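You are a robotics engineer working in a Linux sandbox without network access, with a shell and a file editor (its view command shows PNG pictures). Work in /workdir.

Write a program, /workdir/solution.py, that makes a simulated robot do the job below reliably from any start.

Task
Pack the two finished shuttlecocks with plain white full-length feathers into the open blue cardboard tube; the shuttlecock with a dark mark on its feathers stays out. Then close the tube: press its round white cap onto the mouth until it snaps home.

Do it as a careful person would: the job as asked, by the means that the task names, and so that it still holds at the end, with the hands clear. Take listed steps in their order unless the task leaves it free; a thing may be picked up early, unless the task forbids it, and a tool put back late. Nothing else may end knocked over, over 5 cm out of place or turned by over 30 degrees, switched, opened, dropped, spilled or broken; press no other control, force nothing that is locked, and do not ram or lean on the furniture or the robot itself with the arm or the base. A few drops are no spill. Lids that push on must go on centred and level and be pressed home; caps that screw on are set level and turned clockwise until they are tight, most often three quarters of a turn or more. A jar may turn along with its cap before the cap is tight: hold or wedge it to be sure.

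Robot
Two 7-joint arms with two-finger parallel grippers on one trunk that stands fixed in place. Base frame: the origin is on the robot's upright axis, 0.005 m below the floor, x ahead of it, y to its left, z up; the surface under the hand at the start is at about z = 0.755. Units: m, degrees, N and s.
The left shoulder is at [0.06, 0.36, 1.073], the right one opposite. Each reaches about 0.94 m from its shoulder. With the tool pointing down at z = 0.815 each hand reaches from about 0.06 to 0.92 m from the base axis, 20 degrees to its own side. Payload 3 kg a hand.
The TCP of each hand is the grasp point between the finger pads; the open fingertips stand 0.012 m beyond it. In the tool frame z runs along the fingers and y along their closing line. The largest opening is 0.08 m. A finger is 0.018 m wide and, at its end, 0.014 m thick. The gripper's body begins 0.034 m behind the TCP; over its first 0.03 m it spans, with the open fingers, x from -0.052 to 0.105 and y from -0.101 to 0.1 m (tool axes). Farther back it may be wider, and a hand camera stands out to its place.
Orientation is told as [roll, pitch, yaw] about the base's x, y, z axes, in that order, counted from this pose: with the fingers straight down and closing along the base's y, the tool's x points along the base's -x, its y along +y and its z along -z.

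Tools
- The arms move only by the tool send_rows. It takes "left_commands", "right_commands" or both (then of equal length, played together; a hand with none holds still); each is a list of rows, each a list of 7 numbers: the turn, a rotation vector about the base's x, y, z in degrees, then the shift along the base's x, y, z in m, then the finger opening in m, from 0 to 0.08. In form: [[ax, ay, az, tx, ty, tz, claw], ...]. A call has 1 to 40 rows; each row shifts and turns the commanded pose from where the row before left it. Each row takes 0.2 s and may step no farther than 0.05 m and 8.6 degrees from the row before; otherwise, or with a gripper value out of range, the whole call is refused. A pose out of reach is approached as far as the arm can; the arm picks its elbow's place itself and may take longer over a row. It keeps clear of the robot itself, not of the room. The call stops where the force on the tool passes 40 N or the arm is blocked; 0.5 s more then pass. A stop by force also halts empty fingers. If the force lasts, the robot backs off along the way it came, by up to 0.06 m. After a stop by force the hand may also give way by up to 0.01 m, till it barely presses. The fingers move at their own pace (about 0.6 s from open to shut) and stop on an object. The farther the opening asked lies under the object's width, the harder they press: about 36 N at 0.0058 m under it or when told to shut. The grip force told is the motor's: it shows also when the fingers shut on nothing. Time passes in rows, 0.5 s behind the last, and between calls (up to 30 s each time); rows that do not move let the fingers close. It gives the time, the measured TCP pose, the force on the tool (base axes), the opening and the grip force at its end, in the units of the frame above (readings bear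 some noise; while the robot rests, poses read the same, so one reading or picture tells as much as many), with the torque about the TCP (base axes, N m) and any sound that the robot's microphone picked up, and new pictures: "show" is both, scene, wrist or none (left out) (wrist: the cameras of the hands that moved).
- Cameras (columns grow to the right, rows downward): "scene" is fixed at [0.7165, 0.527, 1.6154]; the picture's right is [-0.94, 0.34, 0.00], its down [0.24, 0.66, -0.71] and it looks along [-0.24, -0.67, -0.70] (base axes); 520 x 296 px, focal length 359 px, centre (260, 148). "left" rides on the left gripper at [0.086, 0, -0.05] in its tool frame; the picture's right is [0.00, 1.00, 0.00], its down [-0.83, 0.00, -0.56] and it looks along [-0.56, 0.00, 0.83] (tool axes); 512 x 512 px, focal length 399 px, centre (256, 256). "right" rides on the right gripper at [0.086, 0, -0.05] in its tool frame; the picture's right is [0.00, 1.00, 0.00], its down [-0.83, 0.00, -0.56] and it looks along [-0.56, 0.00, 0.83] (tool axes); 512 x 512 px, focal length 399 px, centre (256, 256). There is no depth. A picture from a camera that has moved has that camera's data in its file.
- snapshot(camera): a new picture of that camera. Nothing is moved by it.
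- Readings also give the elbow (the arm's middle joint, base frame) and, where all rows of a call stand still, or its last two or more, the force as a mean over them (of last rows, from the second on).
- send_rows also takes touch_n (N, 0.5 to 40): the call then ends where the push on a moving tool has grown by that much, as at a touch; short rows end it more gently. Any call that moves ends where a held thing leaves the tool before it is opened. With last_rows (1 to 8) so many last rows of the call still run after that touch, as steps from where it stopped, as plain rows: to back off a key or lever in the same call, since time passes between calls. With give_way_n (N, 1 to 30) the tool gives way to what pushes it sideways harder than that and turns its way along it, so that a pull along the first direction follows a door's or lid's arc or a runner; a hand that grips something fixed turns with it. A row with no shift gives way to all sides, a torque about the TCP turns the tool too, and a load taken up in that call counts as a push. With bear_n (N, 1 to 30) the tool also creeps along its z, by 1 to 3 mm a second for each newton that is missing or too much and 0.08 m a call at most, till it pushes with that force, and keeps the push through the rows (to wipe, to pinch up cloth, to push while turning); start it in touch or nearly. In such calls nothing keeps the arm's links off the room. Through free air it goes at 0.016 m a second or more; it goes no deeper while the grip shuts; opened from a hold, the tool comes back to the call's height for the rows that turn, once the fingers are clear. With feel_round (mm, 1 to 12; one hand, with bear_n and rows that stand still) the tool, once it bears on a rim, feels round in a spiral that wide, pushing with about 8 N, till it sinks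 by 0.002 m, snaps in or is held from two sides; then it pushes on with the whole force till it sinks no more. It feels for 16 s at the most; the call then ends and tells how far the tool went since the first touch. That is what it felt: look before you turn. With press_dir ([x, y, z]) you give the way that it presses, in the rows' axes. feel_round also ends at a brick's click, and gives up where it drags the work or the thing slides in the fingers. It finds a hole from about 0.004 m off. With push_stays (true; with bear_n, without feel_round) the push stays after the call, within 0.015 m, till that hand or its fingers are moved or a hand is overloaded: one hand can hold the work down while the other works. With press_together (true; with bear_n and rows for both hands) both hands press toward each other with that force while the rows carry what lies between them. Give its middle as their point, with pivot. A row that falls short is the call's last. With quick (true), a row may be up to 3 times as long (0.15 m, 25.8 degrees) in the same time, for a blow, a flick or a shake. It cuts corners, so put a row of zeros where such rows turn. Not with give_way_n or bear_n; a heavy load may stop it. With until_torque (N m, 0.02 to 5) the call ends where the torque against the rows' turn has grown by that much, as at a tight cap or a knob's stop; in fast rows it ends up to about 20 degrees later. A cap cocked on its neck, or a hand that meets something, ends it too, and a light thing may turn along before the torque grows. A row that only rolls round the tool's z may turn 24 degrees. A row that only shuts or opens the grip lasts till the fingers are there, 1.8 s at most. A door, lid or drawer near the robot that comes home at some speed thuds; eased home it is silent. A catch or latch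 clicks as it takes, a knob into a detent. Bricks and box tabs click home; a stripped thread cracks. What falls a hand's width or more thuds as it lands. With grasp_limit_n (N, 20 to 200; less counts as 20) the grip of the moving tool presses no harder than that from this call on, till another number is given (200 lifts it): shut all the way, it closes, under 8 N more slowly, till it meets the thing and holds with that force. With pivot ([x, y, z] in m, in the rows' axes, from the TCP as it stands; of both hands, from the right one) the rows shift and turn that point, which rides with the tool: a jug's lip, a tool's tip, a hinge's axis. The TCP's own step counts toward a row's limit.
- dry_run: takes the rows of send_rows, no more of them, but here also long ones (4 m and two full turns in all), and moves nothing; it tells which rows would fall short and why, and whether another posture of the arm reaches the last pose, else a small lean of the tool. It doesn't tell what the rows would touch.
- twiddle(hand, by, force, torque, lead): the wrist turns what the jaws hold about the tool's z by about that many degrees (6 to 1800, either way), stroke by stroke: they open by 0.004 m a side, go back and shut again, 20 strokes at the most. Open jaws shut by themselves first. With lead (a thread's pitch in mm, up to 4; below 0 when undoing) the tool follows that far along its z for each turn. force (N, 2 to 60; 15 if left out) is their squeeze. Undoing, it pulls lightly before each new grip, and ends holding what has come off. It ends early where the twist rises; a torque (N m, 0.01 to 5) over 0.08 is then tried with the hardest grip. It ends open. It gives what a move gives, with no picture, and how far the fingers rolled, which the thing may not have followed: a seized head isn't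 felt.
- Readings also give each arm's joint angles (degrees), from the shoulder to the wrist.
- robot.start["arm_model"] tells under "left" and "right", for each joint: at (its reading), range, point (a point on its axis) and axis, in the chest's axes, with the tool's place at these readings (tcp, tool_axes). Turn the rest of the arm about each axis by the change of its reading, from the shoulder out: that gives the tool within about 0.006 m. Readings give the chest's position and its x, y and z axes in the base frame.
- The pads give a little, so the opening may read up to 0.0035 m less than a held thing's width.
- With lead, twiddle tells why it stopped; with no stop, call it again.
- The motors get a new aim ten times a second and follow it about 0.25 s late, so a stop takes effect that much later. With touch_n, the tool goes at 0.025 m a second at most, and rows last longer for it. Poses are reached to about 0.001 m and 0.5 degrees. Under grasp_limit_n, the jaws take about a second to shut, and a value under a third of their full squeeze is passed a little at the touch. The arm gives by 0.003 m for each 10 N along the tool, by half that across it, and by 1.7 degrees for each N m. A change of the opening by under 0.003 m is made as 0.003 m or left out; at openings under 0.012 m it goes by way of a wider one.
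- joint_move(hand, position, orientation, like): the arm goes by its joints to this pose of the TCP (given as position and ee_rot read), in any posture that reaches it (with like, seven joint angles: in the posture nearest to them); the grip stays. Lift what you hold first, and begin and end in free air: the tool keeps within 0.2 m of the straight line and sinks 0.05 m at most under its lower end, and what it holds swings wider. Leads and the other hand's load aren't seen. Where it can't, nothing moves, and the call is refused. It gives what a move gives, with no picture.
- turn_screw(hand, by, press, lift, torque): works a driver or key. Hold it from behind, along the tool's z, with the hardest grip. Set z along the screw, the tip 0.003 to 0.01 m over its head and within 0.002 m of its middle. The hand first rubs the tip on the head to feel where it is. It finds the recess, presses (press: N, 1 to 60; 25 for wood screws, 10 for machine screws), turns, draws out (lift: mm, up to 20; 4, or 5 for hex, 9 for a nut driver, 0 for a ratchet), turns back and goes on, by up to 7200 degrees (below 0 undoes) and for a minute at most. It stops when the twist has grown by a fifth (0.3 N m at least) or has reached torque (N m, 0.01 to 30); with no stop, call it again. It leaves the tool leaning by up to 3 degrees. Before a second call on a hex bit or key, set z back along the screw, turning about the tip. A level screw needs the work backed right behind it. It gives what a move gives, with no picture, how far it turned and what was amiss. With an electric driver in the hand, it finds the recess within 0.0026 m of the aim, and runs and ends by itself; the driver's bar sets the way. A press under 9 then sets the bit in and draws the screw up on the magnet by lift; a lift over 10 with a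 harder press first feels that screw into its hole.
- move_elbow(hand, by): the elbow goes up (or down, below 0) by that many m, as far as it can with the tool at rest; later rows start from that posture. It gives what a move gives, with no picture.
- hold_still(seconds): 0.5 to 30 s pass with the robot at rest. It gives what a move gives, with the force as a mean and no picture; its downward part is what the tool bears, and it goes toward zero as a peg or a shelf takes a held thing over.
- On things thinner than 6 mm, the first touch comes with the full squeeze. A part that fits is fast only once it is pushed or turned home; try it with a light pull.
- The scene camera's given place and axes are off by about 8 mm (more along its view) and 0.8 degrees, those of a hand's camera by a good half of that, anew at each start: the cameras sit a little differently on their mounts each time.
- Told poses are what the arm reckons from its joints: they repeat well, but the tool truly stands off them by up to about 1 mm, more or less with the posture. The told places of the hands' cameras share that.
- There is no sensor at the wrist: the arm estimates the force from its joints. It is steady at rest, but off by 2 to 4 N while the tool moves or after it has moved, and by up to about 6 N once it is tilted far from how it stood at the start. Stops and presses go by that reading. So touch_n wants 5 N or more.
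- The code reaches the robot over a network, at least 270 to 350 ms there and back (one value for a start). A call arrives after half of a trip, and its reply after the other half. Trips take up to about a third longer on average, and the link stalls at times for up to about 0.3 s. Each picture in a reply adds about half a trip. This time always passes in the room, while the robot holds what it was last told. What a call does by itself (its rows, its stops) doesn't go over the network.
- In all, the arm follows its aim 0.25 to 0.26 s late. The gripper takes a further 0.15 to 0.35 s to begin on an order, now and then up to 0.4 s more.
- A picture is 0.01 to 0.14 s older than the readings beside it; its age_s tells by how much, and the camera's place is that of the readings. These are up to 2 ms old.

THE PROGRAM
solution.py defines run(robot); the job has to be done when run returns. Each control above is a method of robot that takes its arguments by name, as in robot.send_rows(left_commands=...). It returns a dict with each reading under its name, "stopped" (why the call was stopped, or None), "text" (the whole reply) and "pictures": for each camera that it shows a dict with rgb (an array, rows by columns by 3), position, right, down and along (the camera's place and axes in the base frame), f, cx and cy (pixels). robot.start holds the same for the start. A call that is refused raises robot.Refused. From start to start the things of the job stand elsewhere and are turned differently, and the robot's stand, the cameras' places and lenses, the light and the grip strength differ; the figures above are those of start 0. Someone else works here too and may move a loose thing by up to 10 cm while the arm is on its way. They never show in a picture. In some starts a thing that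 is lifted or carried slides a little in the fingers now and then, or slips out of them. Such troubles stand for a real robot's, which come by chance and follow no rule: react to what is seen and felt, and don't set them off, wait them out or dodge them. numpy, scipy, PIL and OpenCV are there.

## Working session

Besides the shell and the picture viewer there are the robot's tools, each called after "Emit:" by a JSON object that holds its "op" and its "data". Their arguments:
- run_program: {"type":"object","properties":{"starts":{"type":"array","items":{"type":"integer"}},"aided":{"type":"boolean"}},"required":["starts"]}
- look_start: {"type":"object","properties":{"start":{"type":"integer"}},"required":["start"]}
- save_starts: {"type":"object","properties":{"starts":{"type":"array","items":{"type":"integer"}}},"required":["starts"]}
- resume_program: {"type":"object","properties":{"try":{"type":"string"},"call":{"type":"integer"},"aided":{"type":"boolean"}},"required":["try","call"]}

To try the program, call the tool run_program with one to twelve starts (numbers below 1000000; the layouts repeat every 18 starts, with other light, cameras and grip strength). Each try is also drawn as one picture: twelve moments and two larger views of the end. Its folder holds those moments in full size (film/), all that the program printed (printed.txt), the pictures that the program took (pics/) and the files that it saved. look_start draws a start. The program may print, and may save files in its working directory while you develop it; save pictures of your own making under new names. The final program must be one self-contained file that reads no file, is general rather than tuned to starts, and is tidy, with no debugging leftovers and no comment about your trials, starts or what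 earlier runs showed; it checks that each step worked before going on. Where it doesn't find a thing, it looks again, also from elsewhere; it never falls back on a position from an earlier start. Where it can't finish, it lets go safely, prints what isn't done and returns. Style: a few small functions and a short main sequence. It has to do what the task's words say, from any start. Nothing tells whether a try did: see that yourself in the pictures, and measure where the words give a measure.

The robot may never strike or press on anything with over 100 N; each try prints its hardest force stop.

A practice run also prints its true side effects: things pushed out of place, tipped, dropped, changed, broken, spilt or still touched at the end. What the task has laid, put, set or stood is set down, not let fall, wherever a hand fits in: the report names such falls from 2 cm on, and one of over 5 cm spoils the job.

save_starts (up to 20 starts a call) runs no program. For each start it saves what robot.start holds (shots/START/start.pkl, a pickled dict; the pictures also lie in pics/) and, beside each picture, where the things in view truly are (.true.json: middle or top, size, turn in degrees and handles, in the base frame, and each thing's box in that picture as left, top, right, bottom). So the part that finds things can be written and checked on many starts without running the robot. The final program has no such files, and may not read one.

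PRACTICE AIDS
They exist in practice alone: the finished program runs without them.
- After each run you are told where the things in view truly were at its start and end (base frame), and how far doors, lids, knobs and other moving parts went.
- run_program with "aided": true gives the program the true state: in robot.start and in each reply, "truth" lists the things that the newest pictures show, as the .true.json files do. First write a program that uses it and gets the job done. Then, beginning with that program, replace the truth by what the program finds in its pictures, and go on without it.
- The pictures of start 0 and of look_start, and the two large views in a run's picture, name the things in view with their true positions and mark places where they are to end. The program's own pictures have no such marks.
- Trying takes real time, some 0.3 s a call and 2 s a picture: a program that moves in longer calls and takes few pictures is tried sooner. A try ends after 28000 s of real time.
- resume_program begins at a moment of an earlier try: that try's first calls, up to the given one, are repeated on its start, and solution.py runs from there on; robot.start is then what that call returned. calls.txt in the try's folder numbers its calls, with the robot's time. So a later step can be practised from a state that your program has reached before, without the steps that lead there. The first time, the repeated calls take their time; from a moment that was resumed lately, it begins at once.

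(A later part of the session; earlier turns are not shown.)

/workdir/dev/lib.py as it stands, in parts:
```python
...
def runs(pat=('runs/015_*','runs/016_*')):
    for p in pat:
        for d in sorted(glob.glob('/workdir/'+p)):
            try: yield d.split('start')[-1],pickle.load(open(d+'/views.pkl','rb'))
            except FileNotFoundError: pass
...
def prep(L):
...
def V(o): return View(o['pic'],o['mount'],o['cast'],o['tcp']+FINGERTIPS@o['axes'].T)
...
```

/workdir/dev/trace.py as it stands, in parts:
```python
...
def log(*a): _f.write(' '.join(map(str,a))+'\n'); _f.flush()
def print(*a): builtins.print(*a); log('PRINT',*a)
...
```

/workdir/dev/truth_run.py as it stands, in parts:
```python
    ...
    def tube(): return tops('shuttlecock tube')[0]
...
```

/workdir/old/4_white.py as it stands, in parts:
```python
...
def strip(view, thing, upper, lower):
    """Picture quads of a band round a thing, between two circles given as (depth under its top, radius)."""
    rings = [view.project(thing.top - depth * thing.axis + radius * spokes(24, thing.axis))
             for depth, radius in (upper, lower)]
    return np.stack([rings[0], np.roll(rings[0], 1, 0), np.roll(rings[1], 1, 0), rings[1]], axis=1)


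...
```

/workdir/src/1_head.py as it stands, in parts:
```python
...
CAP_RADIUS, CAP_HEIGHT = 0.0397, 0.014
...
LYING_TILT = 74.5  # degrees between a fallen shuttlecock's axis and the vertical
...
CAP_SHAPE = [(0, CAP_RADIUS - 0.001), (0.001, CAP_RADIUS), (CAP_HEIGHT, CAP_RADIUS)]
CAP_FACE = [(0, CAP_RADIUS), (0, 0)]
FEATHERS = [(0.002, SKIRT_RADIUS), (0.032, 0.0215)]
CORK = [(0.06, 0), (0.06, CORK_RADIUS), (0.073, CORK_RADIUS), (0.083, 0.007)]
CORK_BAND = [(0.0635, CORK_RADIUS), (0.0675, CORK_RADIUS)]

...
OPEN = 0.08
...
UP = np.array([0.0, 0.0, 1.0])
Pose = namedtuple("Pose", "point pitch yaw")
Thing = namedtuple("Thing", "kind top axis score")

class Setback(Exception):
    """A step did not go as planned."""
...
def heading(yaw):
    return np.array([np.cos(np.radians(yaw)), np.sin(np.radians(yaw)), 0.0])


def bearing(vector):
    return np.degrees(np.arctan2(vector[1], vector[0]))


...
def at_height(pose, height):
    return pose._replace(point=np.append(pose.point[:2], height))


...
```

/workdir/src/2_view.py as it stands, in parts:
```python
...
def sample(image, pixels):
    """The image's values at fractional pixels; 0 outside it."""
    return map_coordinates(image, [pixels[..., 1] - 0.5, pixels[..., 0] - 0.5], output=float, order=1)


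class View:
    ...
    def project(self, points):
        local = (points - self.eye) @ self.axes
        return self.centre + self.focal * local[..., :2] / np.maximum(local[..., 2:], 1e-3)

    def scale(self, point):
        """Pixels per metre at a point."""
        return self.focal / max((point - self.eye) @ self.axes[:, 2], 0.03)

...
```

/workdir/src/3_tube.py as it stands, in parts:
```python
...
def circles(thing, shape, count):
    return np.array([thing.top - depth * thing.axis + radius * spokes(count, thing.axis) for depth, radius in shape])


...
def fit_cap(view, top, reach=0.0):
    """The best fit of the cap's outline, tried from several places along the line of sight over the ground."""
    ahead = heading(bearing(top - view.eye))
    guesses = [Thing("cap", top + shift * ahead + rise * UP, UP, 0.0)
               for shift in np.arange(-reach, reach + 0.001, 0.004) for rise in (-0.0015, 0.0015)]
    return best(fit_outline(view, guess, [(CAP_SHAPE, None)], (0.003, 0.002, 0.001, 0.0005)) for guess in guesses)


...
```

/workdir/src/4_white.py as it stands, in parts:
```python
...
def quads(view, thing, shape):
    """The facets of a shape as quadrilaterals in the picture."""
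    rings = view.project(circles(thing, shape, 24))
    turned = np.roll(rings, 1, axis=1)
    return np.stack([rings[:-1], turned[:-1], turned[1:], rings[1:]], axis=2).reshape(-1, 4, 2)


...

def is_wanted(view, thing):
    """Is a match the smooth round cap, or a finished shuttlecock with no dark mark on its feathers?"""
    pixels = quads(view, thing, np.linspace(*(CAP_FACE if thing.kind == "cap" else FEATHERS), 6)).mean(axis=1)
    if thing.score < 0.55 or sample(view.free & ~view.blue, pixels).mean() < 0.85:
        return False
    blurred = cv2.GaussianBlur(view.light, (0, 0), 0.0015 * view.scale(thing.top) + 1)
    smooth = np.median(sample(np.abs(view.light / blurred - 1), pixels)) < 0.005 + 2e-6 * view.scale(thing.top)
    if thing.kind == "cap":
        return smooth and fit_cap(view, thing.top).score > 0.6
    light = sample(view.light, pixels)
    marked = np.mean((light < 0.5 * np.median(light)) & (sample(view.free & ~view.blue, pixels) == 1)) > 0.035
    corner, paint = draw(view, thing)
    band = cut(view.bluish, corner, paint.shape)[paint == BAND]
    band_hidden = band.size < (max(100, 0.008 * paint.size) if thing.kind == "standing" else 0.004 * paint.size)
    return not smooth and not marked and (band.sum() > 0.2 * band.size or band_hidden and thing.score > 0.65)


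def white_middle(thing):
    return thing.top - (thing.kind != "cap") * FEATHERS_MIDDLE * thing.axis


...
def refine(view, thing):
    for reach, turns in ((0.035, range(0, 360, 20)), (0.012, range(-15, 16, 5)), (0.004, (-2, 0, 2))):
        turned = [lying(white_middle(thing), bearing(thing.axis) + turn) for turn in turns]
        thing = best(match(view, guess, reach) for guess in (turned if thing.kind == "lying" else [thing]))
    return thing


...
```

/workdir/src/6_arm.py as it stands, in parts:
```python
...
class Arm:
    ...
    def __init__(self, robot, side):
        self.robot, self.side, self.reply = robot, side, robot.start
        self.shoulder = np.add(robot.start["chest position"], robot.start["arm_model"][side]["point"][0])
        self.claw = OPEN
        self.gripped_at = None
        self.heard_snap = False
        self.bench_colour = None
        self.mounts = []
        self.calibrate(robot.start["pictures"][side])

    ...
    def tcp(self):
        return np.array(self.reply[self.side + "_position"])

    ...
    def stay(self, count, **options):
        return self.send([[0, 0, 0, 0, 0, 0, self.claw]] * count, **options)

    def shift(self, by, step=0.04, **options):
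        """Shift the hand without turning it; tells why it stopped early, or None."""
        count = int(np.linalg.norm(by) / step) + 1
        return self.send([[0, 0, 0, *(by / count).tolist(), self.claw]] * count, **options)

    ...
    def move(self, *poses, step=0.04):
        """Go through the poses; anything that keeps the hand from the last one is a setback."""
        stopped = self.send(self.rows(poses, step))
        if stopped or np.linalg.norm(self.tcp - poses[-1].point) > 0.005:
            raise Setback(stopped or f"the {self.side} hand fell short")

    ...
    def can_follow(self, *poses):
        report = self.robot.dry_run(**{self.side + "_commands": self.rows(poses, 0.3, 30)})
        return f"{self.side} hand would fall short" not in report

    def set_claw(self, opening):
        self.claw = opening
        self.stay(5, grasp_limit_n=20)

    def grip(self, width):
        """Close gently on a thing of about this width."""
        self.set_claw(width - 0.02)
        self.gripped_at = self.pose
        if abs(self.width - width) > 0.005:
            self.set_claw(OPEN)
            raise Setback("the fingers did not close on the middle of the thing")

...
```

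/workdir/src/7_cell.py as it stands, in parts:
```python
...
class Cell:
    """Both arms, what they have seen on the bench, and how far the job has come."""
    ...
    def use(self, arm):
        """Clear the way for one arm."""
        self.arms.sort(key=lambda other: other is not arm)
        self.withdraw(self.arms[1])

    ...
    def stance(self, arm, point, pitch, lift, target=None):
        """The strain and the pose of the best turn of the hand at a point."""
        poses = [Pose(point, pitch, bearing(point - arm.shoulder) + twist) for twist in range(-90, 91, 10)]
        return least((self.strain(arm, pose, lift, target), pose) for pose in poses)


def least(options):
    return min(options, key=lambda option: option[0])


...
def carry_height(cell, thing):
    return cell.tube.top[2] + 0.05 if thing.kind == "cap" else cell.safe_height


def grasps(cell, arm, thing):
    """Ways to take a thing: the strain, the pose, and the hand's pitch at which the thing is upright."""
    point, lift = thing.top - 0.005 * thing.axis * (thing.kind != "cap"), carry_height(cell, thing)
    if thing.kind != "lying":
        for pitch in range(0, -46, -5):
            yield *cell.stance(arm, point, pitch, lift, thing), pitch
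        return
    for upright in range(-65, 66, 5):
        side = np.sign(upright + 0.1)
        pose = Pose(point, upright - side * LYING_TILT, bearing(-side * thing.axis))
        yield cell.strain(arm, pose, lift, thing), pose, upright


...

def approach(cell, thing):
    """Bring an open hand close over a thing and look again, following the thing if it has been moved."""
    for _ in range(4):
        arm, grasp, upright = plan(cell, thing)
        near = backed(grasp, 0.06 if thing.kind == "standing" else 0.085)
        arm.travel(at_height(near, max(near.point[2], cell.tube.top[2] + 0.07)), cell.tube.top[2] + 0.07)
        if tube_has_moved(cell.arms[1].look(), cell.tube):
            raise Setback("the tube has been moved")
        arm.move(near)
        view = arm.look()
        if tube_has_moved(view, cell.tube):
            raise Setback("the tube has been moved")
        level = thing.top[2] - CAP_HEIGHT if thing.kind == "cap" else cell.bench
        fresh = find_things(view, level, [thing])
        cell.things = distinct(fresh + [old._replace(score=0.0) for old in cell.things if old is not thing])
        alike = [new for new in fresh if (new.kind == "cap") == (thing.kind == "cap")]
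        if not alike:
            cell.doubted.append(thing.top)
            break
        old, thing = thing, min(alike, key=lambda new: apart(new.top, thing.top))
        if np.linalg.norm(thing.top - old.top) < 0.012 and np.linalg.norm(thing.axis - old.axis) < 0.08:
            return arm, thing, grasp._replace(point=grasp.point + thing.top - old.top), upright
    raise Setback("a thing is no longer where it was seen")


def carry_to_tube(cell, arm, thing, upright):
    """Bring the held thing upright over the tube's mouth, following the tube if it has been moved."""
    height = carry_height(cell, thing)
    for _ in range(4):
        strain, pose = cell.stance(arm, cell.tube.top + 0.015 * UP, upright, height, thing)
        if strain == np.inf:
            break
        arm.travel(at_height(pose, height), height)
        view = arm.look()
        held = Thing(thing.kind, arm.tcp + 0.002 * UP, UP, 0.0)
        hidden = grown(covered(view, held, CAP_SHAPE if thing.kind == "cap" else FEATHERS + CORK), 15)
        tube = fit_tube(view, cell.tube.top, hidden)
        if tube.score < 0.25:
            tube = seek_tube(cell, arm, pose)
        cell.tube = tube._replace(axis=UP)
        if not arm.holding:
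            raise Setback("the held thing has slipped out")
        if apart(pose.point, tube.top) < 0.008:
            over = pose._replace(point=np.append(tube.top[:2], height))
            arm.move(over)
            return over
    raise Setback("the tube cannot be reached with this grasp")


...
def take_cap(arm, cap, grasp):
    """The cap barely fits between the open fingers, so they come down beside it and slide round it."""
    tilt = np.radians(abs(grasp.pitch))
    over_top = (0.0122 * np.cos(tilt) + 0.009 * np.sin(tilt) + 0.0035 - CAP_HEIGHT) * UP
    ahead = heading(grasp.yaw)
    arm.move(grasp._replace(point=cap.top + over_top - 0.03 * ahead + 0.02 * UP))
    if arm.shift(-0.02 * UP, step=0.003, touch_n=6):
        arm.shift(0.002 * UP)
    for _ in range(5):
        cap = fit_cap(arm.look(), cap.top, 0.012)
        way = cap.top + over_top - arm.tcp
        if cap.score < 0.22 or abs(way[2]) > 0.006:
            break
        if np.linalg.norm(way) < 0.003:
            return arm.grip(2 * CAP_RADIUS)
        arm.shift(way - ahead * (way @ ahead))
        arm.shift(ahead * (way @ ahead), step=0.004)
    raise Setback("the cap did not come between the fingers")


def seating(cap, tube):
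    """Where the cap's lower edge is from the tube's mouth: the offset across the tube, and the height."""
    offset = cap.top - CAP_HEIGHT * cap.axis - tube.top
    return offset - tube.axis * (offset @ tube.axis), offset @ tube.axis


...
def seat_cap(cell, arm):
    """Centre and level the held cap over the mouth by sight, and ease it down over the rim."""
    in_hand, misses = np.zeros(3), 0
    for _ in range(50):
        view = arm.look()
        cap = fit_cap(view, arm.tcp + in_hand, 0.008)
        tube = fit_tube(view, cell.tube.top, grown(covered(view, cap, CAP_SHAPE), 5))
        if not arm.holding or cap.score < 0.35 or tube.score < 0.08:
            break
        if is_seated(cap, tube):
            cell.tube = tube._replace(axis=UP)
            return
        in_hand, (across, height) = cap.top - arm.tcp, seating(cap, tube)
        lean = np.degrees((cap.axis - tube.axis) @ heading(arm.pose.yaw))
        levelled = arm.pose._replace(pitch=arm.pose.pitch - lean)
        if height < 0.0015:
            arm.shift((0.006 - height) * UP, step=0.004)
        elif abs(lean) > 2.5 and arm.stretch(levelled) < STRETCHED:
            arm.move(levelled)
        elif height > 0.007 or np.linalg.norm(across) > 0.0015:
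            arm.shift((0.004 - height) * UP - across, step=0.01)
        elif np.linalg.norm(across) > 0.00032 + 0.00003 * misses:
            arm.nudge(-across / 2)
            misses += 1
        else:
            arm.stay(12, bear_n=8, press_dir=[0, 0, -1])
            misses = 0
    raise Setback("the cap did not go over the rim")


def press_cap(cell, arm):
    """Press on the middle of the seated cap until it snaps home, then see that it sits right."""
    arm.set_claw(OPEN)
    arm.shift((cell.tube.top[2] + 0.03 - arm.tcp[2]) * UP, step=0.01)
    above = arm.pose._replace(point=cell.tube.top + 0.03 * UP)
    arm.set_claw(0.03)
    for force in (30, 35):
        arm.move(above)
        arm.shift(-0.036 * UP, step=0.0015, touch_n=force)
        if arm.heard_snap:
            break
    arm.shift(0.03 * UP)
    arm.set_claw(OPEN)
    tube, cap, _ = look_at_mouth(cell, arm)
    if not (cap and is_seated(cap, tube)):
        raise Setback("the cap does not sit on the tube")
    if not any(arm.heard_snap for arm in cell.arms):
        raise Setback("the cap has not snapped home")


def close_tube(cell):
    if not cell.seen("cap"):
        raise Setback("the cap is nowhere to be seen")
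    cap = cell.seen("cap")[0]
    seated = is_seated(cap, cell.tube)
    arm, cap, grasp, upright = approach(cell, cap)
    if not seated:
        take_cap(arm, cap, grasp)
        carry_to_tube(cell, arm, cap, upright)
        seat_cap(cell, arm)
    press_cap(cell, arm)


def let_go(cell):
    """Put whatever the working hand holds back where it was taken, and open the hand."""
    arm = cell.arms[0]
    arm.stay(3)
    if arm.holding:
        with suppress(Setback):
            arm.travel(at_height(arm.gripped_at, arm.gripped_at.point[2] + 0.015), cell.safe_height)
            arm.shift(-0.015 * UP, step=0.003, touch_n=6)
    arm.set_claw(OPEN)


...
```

```bash
cd /workdir && cat > solution.py <<'E'
def run(robot):
    def go(c,n,lim=20):
        return round(robot.send_rows(left_commands=[[0,0,0,0,0,0,c]]*n,grasp_limit_n=lim)['left_width']*1e3,1)
    print('start',robot.start['left_width'])
    for low,n in ((0.076,5),(0.07,5),(0.05,5),(0.05,1),(0.0,8)):
        print(low,n,' '.join(f'{go(low,n)}>{go(0.08,n)}' for i in range(10)))
    print('ramp',' '.join(f"{go(0.05,5)}>{round(1e3*robot.send_rows(left_commands=[[0,0,0,0,0,0,c] for c in (.06,.06,.07,.07,.07,.075,.075,.075,.075,.08,.08,.08,.08)])['left_width'],1)}" for i in range(10)))
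E
```

```text
(no output)
```

Emit:
{"op": "run_program", "data": {"starts": [241,250], "aided": true}}

```text
start 241: the program ran to its end; ended at 325 s after 120 calls; force stops 0; side effects: none; picture: runs/028_start241/film.png
truly, at the start (base frame, m): shuttlecock middle [0.436, 0.275, 0.795], turned 155.0 degrees; shuttlecock tube middle [0.622, 0.153, 0.868], turned -113.0 degrees; shuttlecock middle [0.434, 0.036, 0.795], turned 52.0 degrees; tube cap middle [0.661, -0.091, 0.76], turned -84.0 degrees
truly, at the end (base frame, m): shuttlecock middle [0.436, 0.275, 0.795], turned 155.0 degrees; shuttlecock tube middle [0.622, 0.153, 0.868], turned -113.0 degrees; shuttlecock middle [0.434, 0.036, 0.795], turned 52.0 degrees; tube cap middle [0.661, -0.091, 0.76], turned -84.0 degrees
start 0.0801
0.076 5 76.0>80.1 76.0>80.1 76.0>80.1 76.0>80.1 76.0>80.1 76.0>80.1 76.0>80.1 76.0>80.1 76.0>80.1 76.0>80.1
0.07 5 70.0>80.1 70.0>80.1 69.9>79.9 69.9>79.9 69.9>79.9 70.0>80.1 69.9>79.9 69.9>79.9 69.9>79.7 69.7>79.7
0.05 5 49.6>79.6 49.6>79.6 49.6>79.6 49.6>79.6 49.6>79.6 50.5>80.1 50.0>79.9 50.0>79.9 49.6>79.7 49.5>79.6
0.05 1 50.3>80.1 50.0>79.9 50.0>79.9 50.0>79.9 50.0>80.1 50.0>80.1 50.0>80.1 50.0>80.1 50.0>80.1 50.0>80.1
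0.0 8 0.2>79.6 0.0>80.1 0.2>80.1 0.2>80.1 0.2>80.1 0.0>80.1 0.2>80.1 0.2>80.1 0.2>80.1 0.0>79.6
ramp 49.5>79.6 50.3>80.1 50.0>80.1 50.0>80.1 50.0>80.1 50.0>80.1 50.0>80.1 50.0>80.1 50.0>80.1 50.0>80.1

start 250: the program ran to its end; ended at 338 s after 120 calls; force stops 0; side effects: none; picture: runs/028_start250/film.png
truly, at the start (base frame, m): shuttlecock middle [0.75, -0.057, 0.786], turned -13.0 degrees; shuttlecock tube middle [0.84, 0.075, 0.859], turned 97.0 degrees; shuttlecock middle [0.472, 0.165, 0.786], turned 120.0 degrees
truly, at the end (base frame, m): shuttlecock middle [0.75, -0.057, 0.786], turned -13.0 degrees; shuttlecock tube middle [0.84, 0.075, 0.859], turned 97.0 degrees; shuttlecock middle [0.472, 0.165, 0.786], turned 120.0 degrees
start 0.08
0.076 5 76.2>80.0 76.2>80.0 76.2>80.0 76.2>80.0 76.2>80.0 76.2>80.0 76.2>80.0 76.2>80.0 76.2>80.0 76.2>80.0
0.07 5 70.1>80.0 70.1>80.0 70.1>80.0 70.1>80.0 70.1>80.0 70.1>80.0 69.8>80.0 69.8>80.0 69.8>80.0 69.8>80.0
0.05 5 49.9>80.0 49.9>80.0 49.9>80.0 49.9>80.0 49.9>80.0 49.9>80.0 49.9>80.0 49.9>80.0 49.9>80.0 49.9>80.0
0.05 1 49.9>80.0 49.9>80.0 49.9>80.0 49.9>80.0 49.9>80.0 49.9>80.0 49.9>79.7 49.9>79.7 49.9>79.7 50.2>80.0
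0.0 8 0.0>79.7 0.0>80.0 0.0>80.0 0.0>80.0 0.0>80.0 0.0>79.7 0.0>80.0 0.0>79.7 0.0>79.7 0.0>80.0
ramp 49.9>80.0 49.9>80.0 49.9>80.0 49.9>80.0 49.9>80.0 50.2>80.0 49.9>80.0 49.9>80.0 49.9>80.0 51.5>79.7
```

```bash
cd /workdir && grep -l "left the tool" runs/*/log.txt runs/*/printed.txt runs/*/calls.txt 2>/dev/null; grep -h -B3 -A1 "left the tool" runs/0{1,20,22,23,25}*/log.txt | cut -c1-220; ls runs | wc -l; head -50 runs/025_start245/calls.txt | cut -c1-200 | tail -8
```

```text
runs/023_start1009/log.txt
runs/024_start241/log.txt
runs/024_start248/log.txt
runs/025_start245/log.txt
runs/006_start7/printed.txt
runs/023_start1009/printed.txt
runs/024_start241/printed.txt
runs/025_start245/printed.txt
   approach -> [right, <cap [660.2, -149.3, 766.6] ax[0.0, 0.0] 0.97>, P([660.2, -149.3, 766.6],-25,19), -25]
LOOK 19 take_cap right P([631.5, -159.7, 768.6],-25,20) 0.0798 []
LOOK 20 take_cap right P([660.5, -148.4, 768.3],-25,20) 0.0798 []
132.8 send_rows ['heard: thud', 'stopped in row 10 (right hand): the held thing left the tool; the commanded pose is now the measured one']
PRINT Setback: stopped in row 10 (right hand): the held thing left the tool; the commanded pose is now the measured one
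LOOK 21 survey right P([500.2, -130.2, 1221.0],12,-0) 0.0796 []
--
   approach -> [left, <cap [507.4, -111.1, 767.4] ax[0.0, 0.0] 0.96>, P([507.4, -111.1, 767.4],-10,-36), -10]
LOOK 19 take_cap left P([482.7, -93.4, 770.9],-10,-36) 0.08 [('cock', [0.79, 0.062, 0.826], 4), ('tube', [0.792, 0.061, 0.87], 0), ('cock', [0.789, 0.061, 0.801], 4), (' cap', [0.507, -0.111, 0.762], 0)]
LOOK 20 take_cap left P([505.9, -109.1, 773.6],-10,-36) 0.08 [('cock', [0.79, 0.062, 0.826], 4), ('tube', [0.792, 0.061, 0.87], 0), ('cock', [0.789, 0.061, 0.801], 4), (' cap', [0.507, -0.11, 0.762], 0)]
131.2 send_rows ['heard: thud', 'stopped in row 12 (left hand): the held thing left the tool; the commanded pose is now the measured one']
PRINT Setback: stopped in row 12 (left hand): the held thing left the tool; the commanded pose is now the measured one
LOOK 21 survey left P([500.6, 130.6, 1219.4],12,-0) 0.0796 [('cock', [0.79, 0.062, 0.826], 4), ('tube', [0.792, 0.061, 0.87], 0), ('cock', [0.789, 0.061, 0.801], 4)]
--
   approach -> [left, <cap [538.9, -103.5, 768.7] ax[0.0, 0.0] 0.70>, P([538.9, -103.5, 768.7],-10,-34), -10]
LOOK 258 take_cap left P([513.4, -87.2, 772.4],-10,-34) 0.08 [('cock', [0.796, 0.057, 0.826], 3), ('tube', [0.798, 0.057, 0.87], 0), ('cock', [0.795, 0.057, 0.801], 4), (' cap', [0.541, -0.105, 0.762], 180)]
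LOOK 259 take_cap left P([538.5, -102.5, 773.1],-10,-34) 0.08 [('cock', [0.796, 0.057, 0.826], 3), ('tube', [0.798, 0.057, 0.87], 0), ('cock', [0.795, 0.057, 0.801], 4), (' cap', [0.541, -0.105, 0.762], 180)]
1000.3 send_rows ['heard: thud', 'stopped in row 10 (left hand): the held thing left the tool; the commanded pose is now the measured one']
PRINT Setback: stopped in row 10 (left hand): the held thing left the tool; the commanded pose is now the measured one
LOOK 260 survey left P([500.0, 130.4, 1220.4],12,-0) 0.08 [('cock', [0.796, 0.057, 0.826], 3), ('tube', [0.798, 0.057, 0.87], 0), ('cock', [0.795, 0.057, 0.801], 4)]
103
43 86.7 s send_rows
44 88.3 s send_rows
45 88.7 s snapshot
46 91.7 s send_rows
47 92.0 s snapshot
48 95.1 s send_rows
49 98.1 s send_rows
50 98.5 s snapshotgrep: runs/020*/log.txt: No such file or directory
```

```bash
cd /workdir && cat > dev/inhand.py <<'E'
import sys
from lib import *
for s,L in runs(sys.argv[1:]):
    for k,o in enumerate(L[:80]):
        if o['tag']=='take_cap' and L[k+1]['tag']!='take_cap':
            v=V(o); c0=fit_cap(v,o['tcp']-[0,0,.002],0.012); yaw=bearing(-o['axes'][:,0]); h=heading(yaw)
            d=c0.top-o['tcp']; txt=f"{s} k{k} before: ahead {d@h*1e3:.1f} up {d[2]*1e3:.1f} sc {c0.score:.2f}"
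            o=L[k+1]
            if o['tag']=='carry_to_tube':
                c=fit_cap(V(o),o['tcp']-[0,0,.002],0.012); h=heading(bearing(-o['axes'][:,0])); d=c.top-o['tcp']
                txt+=f" | after: ahead {d@h*1e3:.1f} up {d[2]*1e3:.1f} lean {np.degrees(c.axis@h):.1f} sc {c.score:.2f} w {o['width']}"
            else: txt+=' | SLIP/none'
            print(txt)
E
python3 dev/inhand.py 'runs/023_*' 'runs/025_start245' 'runs/024_start241' 'runs/024_start248'; grep -B2 -A2 "left the tool" runs/006_start7/printed.txt | cut -c1-300; grep -h "left the tool" runs/024_start24[18]/log.txt
```

```text
1000 k20 before: ahead 0.2 up -0.5 sc 0.74 | after: ahead 0.9 up -0.3 lean 1.0 sc 0.79 w 0.0784
1001 k20 before: ahead 1.0 up -1.5 sc 0.91 | after: ahead 1.2 up -1.0 lean 0.3 sc 0.97 w 0.0787
1002 k20 before: ahead 1.2 up -0.1 sc 0.66 | after: ahead 0.8 up -0.3 lean 0.5 sc 0.79 w 0.0785
1003 k20 before: ahead 0.5 up 0.1 sc 0.76 | after: ahead 0.8 up 0.7 lean 0.4 sc 0.84 w 0.0787
1004 k20 before: ahead 0.2 up 0.3 sc 0.66 | after: ahead 0.7 up -2.6 lean -0.2 sc 0.84 w 0.0786
1005 k20 before: ahead -0.5 up -0.3 sc 0.88 | after: ahead -0.2 up -0.6 lean 0.2 sc 0.89 w 0.0784
1006 k20 before: ahead 0.7 up -1.7 sc 0.88 | after: ahead 0.8 up -1.5 lean -0.3 sc 0.97 w 0.0791
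1007 k20 before: ahead 0.4 up 0.1 sc 0.69 | after: ahead 0.5 up -0.9 lean -0.3 sc 0.75 w 0.0782
1008 k20 before: ahead -0.0 up 1.1 sc 0.47 | after: ahead -0.1 up 1.6 lean -0.0 sc 0.59 w 0.0783
1009 k20 before: ahead 0.8 up -1.4 sc 0.79 | SLIP/none
1009 k27 before: ahead 0.0 up -1.7 sc 0.88 | after: ahead -0.2 up -1.6 lean 0.4 sc 1.00 w 0.0781
1010 k20 before: ahead 0.4 up 0.3 sc 0.97 | after: ahead -0.2 up -4.3 lean 0.1 sc 0.96 w 0.0787
1011 k20 before: ahead 0.3 up -0.0 sc 0.61 | after: ahead 0.2 up -0.0 lean 0.4 sc 0.71 w 0.0785
245 k20 before: ahead -0.2 up -2.5 sc 0.85 | SLIP/none
245 k27 before: ahead 0.5 up -0.9 sc 0.67 | after: ahead 0.1 up -1.8 lean 1.5 sc 0.69 w 0.0772
241 k20 before: ahead 0.3 up -1.3 sc 0.75 | SLIP/none
241 k30 before: ahead 2.8 up -1.1 sc 0.57 | SLIP/none
241 k51 before: ahead 3.2 up -1.7 sc 0.69 | SLIP/none
241 k58 before: ahead 0.4 up -0.8 sc 0.60 | after: ahead 0.9 up -0.1 lean 1.4 sc 0.64 w 0.0785
248 k20 before: ahead 0.1 up 0.1 sc 0.93 | SLIP/none
248 k33 before: ahead -0.5 up 0.6 sc 0.97 | after: ahead -0.8 up 0.1 lean 1.0 sc 0.70 w 0.078
(0, 0.005)
102.3 right [0.6012, 0.1574, 0.9975] [0.2, -0.1, 0.1] F [-2.3, -0.8, 0.4] T [0.18, -0.34, -0.16] w 0.0712 17.3 []
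104.7 right [0.6024, 0.1572, 0.9908] [-0.2, 0.0, -0.3] F [-1.5, -0.4, 2.2] T [0.05, -0.2, -0.02] w 0.066 0.0 ['heard: thud', 'stopped in row 9 (right hand): the held thing left the tool; the commanded pose is now the measured one']
     shuttlecock tube [0.622, 0.153, 0.864] [0.073, 0.073, 0.23] -113.0 0 [0.749, 0.979]
     tube cap [0.738, 0.206, 0.791] [0.08, 0.08, 0.014] -101.0 153 [0.765, 0.817]
493.6 send_rows ['heard: thud', 'stopped in row 11 (right hand): the held thing left the tool; the commanded pose is now the measured one']
532.4 send_rows ['heard: thud', 'stopped in row 8 (left hand): the held thing left the tool; the commanded pose is now the measured one']
PRINT Setback: stopped in row 8 (left hand): the held thing left the tool; the commanded pose is now the measured one
578.9 send_rows ['heard: thud', 'stopped in row 7 (left hand): the held thing left the tool; the commanded pose is now the measured one']
PRINT Setback: stopped in row 7 (left hand): the held thing left the tool; the commanded pose is now the measured one
1118.8 send_rows ['heard: thud', 'stopped in row 12 (right hand): the held thing left the tool; the commanded pose is now the measured one']
```

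```bash
cd /workdir && cat > dev/flip.py <<'E'
import sys
from lib import *
from multiprocessing import Pool
cv2.setNumThreads(1)
def feat(view,cap):
    grey=view.rgb.mean(2)
    rim,inner=(sample(grey,view.project(ring)) for ring in circles(cap,[(0,CAP_RADIUS-0.0015),(0,CAP_RADIUS-0.0065)],36))
    return np.percentile(inner/np.maximum(rim,1),[25,50,75])
def one(d):
    L=prep(pickle.load(open(d+'/views.pkl','rb'))); out=[]; last=None
    for k,o in enumerate(L[:140]):
        tr=[t for t in o['truth'] if t['name']=='tube cap']
        if o['tag'] not in('survey','approach'): continue
        if not tr:
            nx=[t for q in L[k:k+5] for t in q['truth'] if t['name']=='tube cap' and q['tag'] in ('survey','approach','inspect_tube')]
            if not nx: continue
            tr=nx
        t=tr[0]; top=np.array(t['centre'])+.007*UP
        if top[2]>.8: continue
        v=V(o); w=Thing('cap',top,UP,0)
        if not (sample(v.free,v.project(circles(w,CAP_FACE,24)))==1).all(): continue
        m=refine(v,w); c=fit_cap(v,m.top)
        pixels = quads(v, m, np.linspace(*CAP_FACE, 6)).mean(axis=1)
        blurred = cv2.GaussianBlur(v.light, (0, 0), 0.0015 * v.scale(top) + 1)
        sm=np.median(sample(np.abs(v.light / blurred - 1), pixels)) /( 0.005 + 2e-6 * v.scale(top))
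        out.append((t['tilt']>90,d[5:],k,o['tag'][0],round(v.scale(top)),round(m.score,2),round(np.linalg.norm(m.top-top)*1e3,1),round(c.score,2),round(sm,2),feat(v,c)))
    return out
ds=[d for p in sys.argv[1:] for d in sorted(glob.glob(p))]
with Pool(2) as P: R=sum(P.map(one,ds),[])
for r in R:
    if r[0]: print(*r)
N=[r for r in R if not r[0] and r[5]>.55 and r[7]>.6]; print(len(N))
for r in sorted(N,key=lambda r:r[-1][1])[:6]: print(*r)
E
time python3 dev/flip.py 'runs/024_*' 'runs/025_start245'
```

```text
True 024_start241 22 s 745 0.82 2.8 0.84 1.1 [0.85 1.06 1.12]
True 024_start241 25 a 2519 0.78 0.8 0.68 0.87 [0.67 0.78 0.98]
True 024_start241 35 s 873 0.8 1.4 0.84 1.05 [0.79 0.91 1.11]
True 024_start241 39 s 935 0.87 1.5 0.88 1.11 [0.8  1.03 1.1 ]
True 024_start241 43 s 735 0.78 2.1 0.8 1.03 [0.83 1.05 1.15]
True 024_start241 52 s 718 0.77 3.2 0.83 1.16 [0.77 1.07 1.16]
True 024_start241 53 s 701 0.62 6.8 0.71 0.93 [0.84 0.91 1.05]
True 024_start241 55 a 460 0.51 4.4 0.9 2.27 [0.85 0.89 1.16]
True 024_start241 56 a 2626 0.71 0.0 0.92 0.72 [0.56 0.66 0.69]
True 024_start241 110 s 715 0.75 3.3 0.89 1.07 [0.73 0.84 1.06]
True 024_start241 113 a 574 0.69 7.7 0.7 2.16 [0.81 1.03 1.3 ]
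True 024_start241 114 a 2358 0.71 1.3 0.73 0.82 [0.51 0.59 0.91]
True 024_start241 117 s 700 0.71 4.9 0.86 1.06 [0.91 1.02 1.09]
True 024_start241 118 s 714 0.75 2.1 0.89 1.14 [0.77 0.87 1.1 ]
True 024_start241 120 a 574 0.71 4.9 0.74 2.23 [0.82 1.   1.28]
True 024_start241 121 a 2366 0.7 1.7 0.61 0.51 [0.62 0.7  0.76]
True 024_start248 25 s 777 0.84 1.4 0.77 0.94 [0.62 0.72 0.96]
True 024_start248 26 s 807 0.79 2.5 0.66 1.17 [0.6  0.66 0.69]
True 024_start248 28 s 646 0.15 41.8 0.55 2.37 [0.96 0.99 1.06]
True 024_start248 30 a 477 0.59 6.6 0.84 2.13 [0.83 0.96 1.06]
True 024_start248 31 a 2385 0.76 0.6 0.72 0.7 [0.65 0.69 0.73]
True 024_start248 85 s 686 0.85 2.2 0.78 1.26 [0.57 0.72 1.09]
True 024_start248 86 s 692 0.71 3.0 0.84 1.09 [0.94 1.07 1.1 ]
True 024_start248 90 s 806 0.81 1.8 0.63 1.01 [0.56 0.61 0.65]
True 024_start248 92 a 476 0.64 6.1 0.86 1.9 [0.88 0.96 1.13]
True 024_start248 93 a 2393 0.77 0.8 0.72 0.64 [0.63 0.69 0.73]
True 025_start245 137 s 763 0.76 4.0 0.82 0.77 [0.99 1.06 1.12]
True 025_start245 138 s 768 0.91 1.3 0.89 0.88 [0.86 1.05 1.15]
119
False 024_start235 0 s 713 0.94 8.4 0.81 0.27 [0.96 0.97 1.01]
False 024_start237 15 s 768 0.95 0.3 1.0 0.21 [0.97 0.98 0.99]
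False 024_start245 0 s 783 0.94 1.3 0.79 0.13 [0.98 0.98 0.99]
False 024_start237 7 s 767 0.96 0.1 1.0 0.23 [0.97 0.98 0.99]
False 024_start237 0 s 775 0.95 3.7 0.83 0.14 [0.98 0.99 0.99]
False 024_start236 15 s 758 0.94 1.1 1.0 0.24 [0.98 0.99 1.  ]
real	0m10.512s
user	0m17.367s
sys	0m0.900s
```

```bash
cd /workdir && python3 - <<'E'
import re
def sub(f,a,b):
    s=open(f).read(); assert s.count(a)==1,(f,a,s.count(a)); open(f,'w').write(s.replace(a,b))
sub('src/1_head.py','Thing = namedtuple("Thing", "kind top axis score")','Thing = namedtuple("Thing", "kind top axis score upturned", defaults=[False])')
sub('src/1_head.py','CAP_FACE = [(0, CAP_RADIUS), (0, 0)]\n','CAP_FACE = [(0, CAP_RADIUS), (0, 0)]\nCAP_MIDDLE = [(0, 0.7 * CAP_RADIUS), (0, 0)]\nCAP_RIM = [(0, CAP_RADIUS - 0.0015), (0, CAP_RADIUS - 0.0065)]\n')
sub('src/4_white.py','np.linspace(*(CAP_FACE if','np.linspace(*(CAP_MIDDLE if')
sub('src/4_white.py','''def white_middle(thing):''','''def is_upturned(view, cap):
    """A cap that lies hollow side up is darker just inside its rim."""
    rim, inside = sample(view.rgb.mean(axis=2), view.project(circles(fit_cap(view, cap.top), CAP_RIM, 36)))
    return np.mean(inside < 0.88 * rim) > 0.4


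def white_middle(thing):''')
sub('src/4_white.py','''is_wanted(view, thing):
            kept.append(thing)''','''is_wanted(view, thing):
            kept.append(thing._replace(upturned=thing.kind == "cap" and is_upturned(view, thing)))''')
sub('src/6_arm.py','''        self.claw = OPEN
        self.gripped_at''','''        self.claw, self.widest = OPEN, self.width
        self.gripped_at''')
sub('src/6_arm.py','''    def grip(self, width):''','''    def open_wide(self):
        """The fingers often stop a little short of their widest, which the cap needs: stroke them until they get there."""
        self.set_claw(OPEN)
        for _ in range(12):
            if self.width > self.widest - 0.00005:
                break
            self.set_claw(0.013)
            self.set_claw(OPEN)

    def grip(self, width):''')
sub('src/6_arm.py','self.stay(5, grasp_limit_n=20)','self.stay(6, grasp_limit_n=20)')
s=open('src/7_cell.py').read()
a=s.index('def grasps('); b=s.index('def approach(')
s=s[:a]+'''def routes(cell, arm, thing):
    """Pairs of a pose to take a thing in and a pose to let it go in: upright at the tube, or an upturned cap on its edge."""
    point, lift = thing.top - 0.005 * thing.axis * (thing.kind != "cap"), carry_height(cell, thing)
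    if thing.upturned:
        on_edge = point + (CAP_RADIUS - CAP_HEIGHT) * UP
        for yaw in range(-150, 151, 10):
            yield Pose(point, -25, yaw), Pose(on_edge, 65, yaw)
    elif thing.kind == "lying":
        for upright in range(-65, 66, 5):
            side = np.sign(upright + 0.1)
            yield Pose(point, upright - side * LYING_TILT, bearing(-side * thing.axis)), at_tube(cell, arm, thing, upright)
    else:
        for pitch in range(0, -46, -5):
            yield cell.stance(arm, point, pitch, lift, thing), at_tube(cell, arm, thing, pitch)


def plan(cell, thing):
    """The arm and the route that take a thing with the least strain."""
    lift = carry_height(cell, thing)
    options = [(sum(cell.strain(arm, pose, lift, thing) for pose in route), arm, *route)
               for arm in cell.arms for route in routes(cell, arm, thing)]
    for strain, arm, grasp, release in sorted(options, key=lambda option: option[0]):
        if strain == np.inf:
            break
        cell.use(arm)
        if arm.can_follow(at_height(grasp, lift), grasp, at_height(grasp, lift), at_height(release, lift), release):
            return arm, grasp, release.pitch
    cell.doubted.append(thing.top)
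    raise Setback("neither hand can take the next thing to the tube")


'''+s[b:]
open('src/7_cell.py','w').write(s)
f='src/7_cell.py'
sub(f,'''def routes(cell''','''def at_tube(cell, arm, thing, pitch):
    return cell.stance(arm, cell.tube.top + 0.015 * UP, pitch, carry_height(cell, thing), thing)


def routes(cell''')
sub(f,'''        """The strain and the pose of the best turn of the hand at a point."""''','''        """The pose at a point with the turn of the hand that strains least."""''')
sub(f,'''        return least((self.strain(arm, pose, lift, target), pose) for pose in poses)


def least(options):
    return min(options, key=lambda option: option[0])
''','''        return min(poses, key=lambda pose: self.strain(arm, pose, lift, target))
''')
sub(f,'''        strain, pose = cell.stance(arm, cell.tube.top + 0.015 * UP, upright, height, thing)
        if strain == np.inf:''','''        pose = at_tube(cell, arm, thing, upright)
        if cell.strain(arm, pose, height, thing) == np.inf:''')
sub(f,'''        if np.linalg.norm(thing.top - old.top) < 0.012 and np.linalg.norm(thing.axis - old.axis) < 0.08:''','''        if (np.linalg.norm(thing.top - old.top) < 0.012 and np.linalg.norm(thing.axis - old.axis) < 0.08
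                and thing.upturned == old.upturned):''')
sub(f,'''    ahead = heading(grasp.yaw)
    arm.move(grasp._replace''','''    ahead = heading(grasp.yaw)
    arm.open_wide()
    arm.move(grasp._replace''')
sub(f,'''        if np.linalg.norm(way) < 0.003:
            return arm.grip''','''        if np.linalg.norm(way) < 0.003:
            arm.shift(-0.012 * UP, step=0.001, touch_n=6)
            return arm.grip''')
sub(f,'''def seating(cap, tube):''','''def turn_over(arm, pitch):
    """Stand the held cap on its edge, draw it over by its grip on the bench, and let it settle hollow side down."""
    raised = at_height(arm.pose, arm.tcp[2] + 0.045)
    back = -heading(raised.yaw)
    arm.move(raised, raised._replace(pitch=pitch))
    arm.shift(-0.025 * UP, step=0.002, touch_n=6)
    arm.shift(0.022 * back, step=0.001, bear_n=10, press_dir=[0, 0, -1])
    arm.open_wide()
    arm.shift(0.07 * back + 0.01 * UP, step=0.005)
    arm.move(at_height(arm.pose, raised.point[2] + 0.05), at_height(raised, raised.point[2] + 0.1))


def seating(cap, tube):''')
sub(f,'in_hand, misses = np.zeros(3), 0','in_hand, misses, descents = np.zeros(3), 0, 0')
sub(f,'if not arm.holding or cap.score < 0.35 or tube.score < 0.08:','if not arm.holding or cap.score < 0.35 or tube.score < 0.08 or descents > 6:')
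sub(f,'            misses = 0\n','            misses, descents = 0, descents + 1\n')
sub(f,'''sits right."""
    arm.set_claw(OPEN)''','''sits right."""
    arm.open_wide()''')
sub(f,'''def close_tube(cell):
''','''def close_tube(cell):
    """Put the cap on; tells whether that is done, or the cap only had to be turned over so far."""
''')
sub(f,'''    arm, cap, grasp, upright = approach(cell, cap)
    if not seated:
        take_cap(arm, cap, grasp)
        carry_to_tube(cell, arm, cap, upright)
        seat_cap(cell, arm)
    press_cap(cell, arm)
''','''    arm, cap, grasp, pitch = approach(cell, cap)
    if not seated:
        take_cap(arm, cap, grasp)
        if cap.upturned:
            turn_over(arm, pitch)
            return False
        carry_to_tube(cell, arm, cap, pitch)
        seat_cap(cell, arm)
    press_cap(cell, arm)
    return True
''')
sub(f,'''    close_tube(cell)
    return True
''','''    return close_tube(cell)
''')
sub(f,'''            arm.shift(-0.015 * UP, step=0.003, touch_n=6)
    arm.set_claw(OPEN)''','''            arm.shift(-0.015 * UP, step=0.003, touch_n=6)
    arm.set_claw(OPEN)''')
E
cat > dev/resume.py <<'E'

# ---- resume shim (not part of the program)
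_ci=Cell.__init__
def _init(s,robot):
    log('START KEYS',list(robot.start)); 
    robot.start.setdefault('pictures',{})
    for h in('left','right'):
        robot.start.update({k:v for k,v in robot.send_rows(**{h+'_commands':[[0,0,0,0,0,0,.08]]*6}).items() if k!='pictures'})
        robot.start['pictures'][h]=robot.snapshot(camera=h)['pictures'][h]
    _ci(s,robot); s.packed=PACKED
    for a in s.arms: a.widest=max(a.widest,.0799)
Cell.__init__=_init
E
grep -n "13[0-5]\.[0-9] s" runs/025_start245/calls.txt; grep -n "LOOK 21" -B2 runs/024_start24[18]/log.txt | cut -c1-150; python3 - <<'E'
import glob
for d in ('024_start241','024_start248','025_start245'):
    L=[l for l in open(f'/workdir/runs/{d}/calls.txt') if 'snapshot' in l]; print(d,L[21].strip())
E
(cat src/*.py dev/trace.py dev/resume.py; echo "PACKED=2") > solution.py; python3 -c "import solution"
```

```text
66:66 131.2 s send_rows
67:67 132.7 s send_rows
68:68 134.9 s send_rows
676:676 1130.8 s send_rows
677:677 1131.1 s snapshot
678:678 1133.1 s send_rows
679:679 1133.5 s snapshot
runs/024_start241/log.txt-68-PRINT INJECT slip at [0.6498, -0.0215, 1.0324]
runs/024_start241/log.txt-69-PRINT Setback: injected slip
runs/024_start241/log.txt:70:LOOK 21 survey left P([501.1, 128.7, 1219.4],12,-0) 0.0801 [('cock', [0.619, 0.153, 0.799], 3), ('tube', [0.622, 0.153, 0
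--
runs/024_start241/log.txt-729-   seating -> [[-0.0008 -0.0002 -0.    ], 0.0027]
runs/024_start241/log.txt-730-   seating -> [[-0.0008 -0.0002 -0.    ], 0.0027]
runs/024_start241/log.txt:731:LOOK 210 seat_cap left P([623.8, 153.6, 997.9],-0,-10) 0.0784 [('cock', [0.623, 0.153, 0.799], 3), ('tube', [0.625, 0.15
--
runs/024_start241/log.txt-733-   seating -> [[-0.0003 -0.0004 -0.    ], 0.0024]
runs/024_start241/log.txt-734-   seating -> [[-0.0003 -0.0004 -0.    ], 0.0024]
runs/024_start241/log.txt:735:LOOK 211 seat_cap left P([624.2, 154.4, 997.8],-0,-10) 0.0784 [('cock', [0.623, 0.153, 0.799], 3), ('tube', [0.625, 0.15
--
runs/024_start241/log.txt-737-   seating -> [[-0.0001  0.0004 -0.    ], 0.0022]
runs/024_start241/log.txt-738-   seating -> [[-0.0001  0.0004 -0.    ], 0.0022]
runs/024_start241/log.txt:739:LOOK 212 seat_cap left P([625.5, 154.1, 996.9],-0,-10) 0.0784 [('cock', [0.623, 0.153, 0.799], 3), ('tube', [0.626, 0.15
--
runs/024_start241/log.txt-741-   seating -> [[0.0001 0.0003 0.    ], 0.0006]
runs/024_start241/log.txt-742-   seating -> [[0.0001 0.0003 0.    ], 0.0006]
runs/024_start241/log.txt:743:LOOK 213 seat_cap left P([624.4, 154.0, 997.6],0,-10) 0.0784 [('cock', [0.623, 0.153, 0.799], 3), ('tube', [0.625, 0.153
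--
runs/024_start241/log.txt-745-   seating -> [[-0.0003  0.0001 -0.    ], 0.0017]
runs/024_start241/log.txt-746-   seating -> [[-0.0003  0.0001 -0.    ], 0.0017]
runs/024_start241/log.txt:747:LOOK 214 seat_cap left P([625.0, 154.0, 996.8],0,-10) 0.0784 [('cock', [0.623, 0.153, 0.799], 3), ('tube', [0.626, 0.154
--
runs/024_start241/log.txt-749-   seating -> [[-0.0001 -0.0001 -0.    ], 0.0007]
runs/024_start241/log.txt-750-   seating -> [[-0.0001 -0.0001 -0.    ], 0.0007]
runs/024_start241/log.txt:751:LOOK 215 seat_cap left P([625.2, 154.0, 997.6],0,-10) 0.0784 [('cock', [0.623, 0.153, 0.799], 3), ('tube', [0.625, 0.153
--
runs/024_start241/log.txt-753-   seating -> [[0.0003 0.0003 0.    ], 0.0017]
runs/024_start241/log.txt-754-   seating -> [[0.0003 0.0003 0.    ], 0.0017]
runs/024_start241/log.txt:755:LOOK 216 seat_cap left P([624.2, 154.6, 997.4],0,-10) 0.0784 [('cock', [0.623, 0.153, 0.799], 3), ('tube', [0.625, 0.153
--
runs/024_start241/log.txt-757-   seating -> [[-0.0006  0.0009 -0.    ], 0.0017]
runs/024_start241/log.txt-758-   seating -> [[-0.0006  0.0009 -0.    ], 0.0017]
runs/024_start241/log.txt:759:LOOK 217 seat_cap left P([625.0, 153.7, 997.8],-0,-10) 0.0784 [('cock', [0.623, 0.153, 0.799], 3), ('tube', [0.625, 0.15
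--
runs/024_start241/log.txt-761-   seating -> [[ 0.0003 -0.0001  0.    ], 0.0018]
runs/024_start241/log.txt-762-   seating -> [[ 0.0003 -0.0001  0.    ], 0.0018]
runs/024_start241/log.txt:763:LOOK 218 seat_cap left P([625.2, 154.0, 996.6],-0,-10) 0.0784 [('cock', [0.623, 0.153, 0.799], 3), ('tube', [0.625, 0.15
--
runs/024_start241/log.txt-765-   seating -> [[ 0.0004 -0.0002  0.    ], 0.0008]
runs/024_start241/log.txt-766-   seating -> [[ 0.0004 -0.0002  0.    ], 0.0008]
runs/024_start241/log.txt:767:LOOK 219 seat_cap left P([624.2, 153.8, 997.2],0,-10) 0.0784 [('cock', [0.623, 0.153, 0.799], 3), ('tube', [0.626, 0.153
--
runs/024_start248/log.txt-67-PRINT INJECT slip at [0.568, -0.0859, 0.9065]
runs/024_start248/log.txt-68-PRINT Setback: injected slip
runs/024_start248/log.txt:69:LOOK 21 survey right P([499.7, -129.2, 1220.0],12,0) 0.08 [('cock', [0.687, -0.02, 0.812], 4), ('tube', [0.685, -0.02, 0.
--
runs/024_start248/log.txt-770-   seating -> [[ 0.0006 -0.      0.    ], 0.0001]
runs/024_start248/log.txt-771-   seating -> [[ 0.0006 -0.      0.    ], 0.0001]
runs/024_start248/log.txt:772:LOOK 210 seat_cap right P([690.5, -17.5, 992.9],-5,19) 0.0772 [('cock', [0.693, -0.018, 0.812], 3), ('tube', [0.691, -0.
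--
runs/024_start248/log.txt-774-   seating -> [[-0.0007  0.0002  0.    ], 0.0056]
runs/024_start248/log.txt-775-   seating -> [[-0.0007  0.0002  0.    ], 0.0056]
runs/024_start248/log.txt:776:LOOK 211 seat_cap right P([691.3, -18.0, 993.3],-5,19) 0.0772 [('cock', [0.693, -0.018, 0.812], 3), ('tube', [0.691, -0.
--
runs/024_start248/log.txt-778-   seating -> [[-0.0002 -0.0004 -0.    ], 0.0059]
runs/024_start248/log.txt-779-   seating -> [[-0.0002 -0.0004 -0.    ], 0.0059]
runs/024_start248/log.txt:780:LOOK 212 seat_cap right P([691.7, -17.3, 993.4],-5,19) 0.0772 [('cock', [0.693, -0.018, 0.812], 3), ('tube', [0.691, -0.
--
runs/024_start248/log.txt-782-   seating -> [[0.0004 0.0002 0.    ], 0.0062]
runs/024_start248/log.txt-783-   seating -> [[0.0004 0.0002 0.    ], 0.0062]
runs/024_start248/log.txt:784:LOOK 213 seat_cap right P([691.7, -17.9, 993.0],-5,18) 0.0772 [('cock', [0.693, -0.018, 0.812], 3), ('tube', [0.691, -0.
--
runs/024_start248/log.txt-786-   seating -> [[ 0.0002 -0.0003 -0.    ], 0.0057]
runs/024_start248/log.txt-787-   seating -> [[ 0.0002 -0.0003 -0.    ], 0.0057]
runs/024_start248/log.txt:788:LOOK 214 seat_cap right P([691.7, -17.7, 987.3],-6,18) 0.0772 [('cock', [0.693, -0.018, 0.812], 3), ('tube', [0.691, -0.
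--
runs/024_start248/log.txt-790-   seating -> [[-0.0003 -0.0002  0.    ], 0.0002]
runs/024_start248/log.txt-791-   seating -> [[-0.0003 -0.0002  0.    ], 0.0002]
runs/024_start248/log.txt:792:LOOK 215 seat_cap right P([690.6, -18.1, 988.3],-5,19) 0.0772 [('cock', [0.693, -0.018, 0.812], 3), ('tube', [0.691, -0.
--
runs/024_start248/log.txt-796-PRINT Setback: the cap did not go over the rim
runs/024_start248/log.txt-797-854.0 send_rows ["stopped in row 6 (right hand): the force on the tool changed by as much as was asked; the commanded po
runs/024_start248/log.txt:798:LOOK 216 survey right P([500.1, -130.4, 1220.7],12,-0) 0.08 [('cock', [0.693, -0.018, 0.812], 3), ('tube', [0.691, -0.01
runs/024_start248/log.txt:799:LOOK 217 survey left P([499.4, 133.1, 1219.4],12,-0) 0.08 [('cock', [0.693, -0.018, 0.812], 3), ('tube', [0.691, -0.018,
runs/024_start248/log.txt:800:LOOK 218 inspect_tube left P([670.3, -9.3, 1077.0],-15,-31) 0.08 []
--
runs/024_start248/log.txt-804-   find_things -> []
runs/024_start248/log.txt-805-   find_things -> []
runs/024_start248/log.txt:806:LOOK 219 survey left P([600.3, 330.3, 1158.5],5,-25) 0.08 [('cock', [0.693, -0.018, 0.812], 3), ('tube', [0.691, -0.018,
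024_start241 69 130.8 s snapshot
024_start248 70 134.6 s snapshot
025_start245 70 138.2 s snapshot
```

Emit:
{"op": "resume_program", "data": {"try": "025_start245", "call": 68, "aided": true}}

```text
start 245: the program ran to its end; ended at 1067 s after 396 calls; force stops 0; side effects: tube/cap on the floor; picture: runs/029_start245/film.png
truly, at the start (base frame, m): shuttlecock middle [0.575, 0.201, 0.797], turned -56.0 degrees; shuttlecock tube middle [0.792, 0.061, 0.87], turned -125.0 degrees; shuttlecock middle [0.446, 0.012, 0.797], turned 171.0 degrees
truly, at the end (base frame, m): shuttlecock tube middle [0.792, 0.061, 0.87], turned -125.0 degrees; feather middle [0.531, -0.429, 0.773], turned 171.0 degrees; feather middle [0.504, -0.416, 0.765], turned -127.0 degrees; feather middle [0.526, -0.463, 0.766], turned -145.0 degrees; feather middle [0.555, -0.431, 0.774], turned -180.0 degrees
Setback: a thing is no longer where it was seen
Setback: the cap is nowhere to be seen
Setback: the cap is nowhere to be seen
Setback: the cap is nowhere to be seen
Setback: the cap is nowhere to be seen
Setback: the cap is nowhere to be seen
Setback: the cap is nowhere to be seen
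Setback: the cap is nowhere to be seen
Setback: the cap is nowhere to be seen
Setback: the cap is nowhere to be seen
Not done: 2 of 2 shuttlecocks are packed and the tube is not closed.
```

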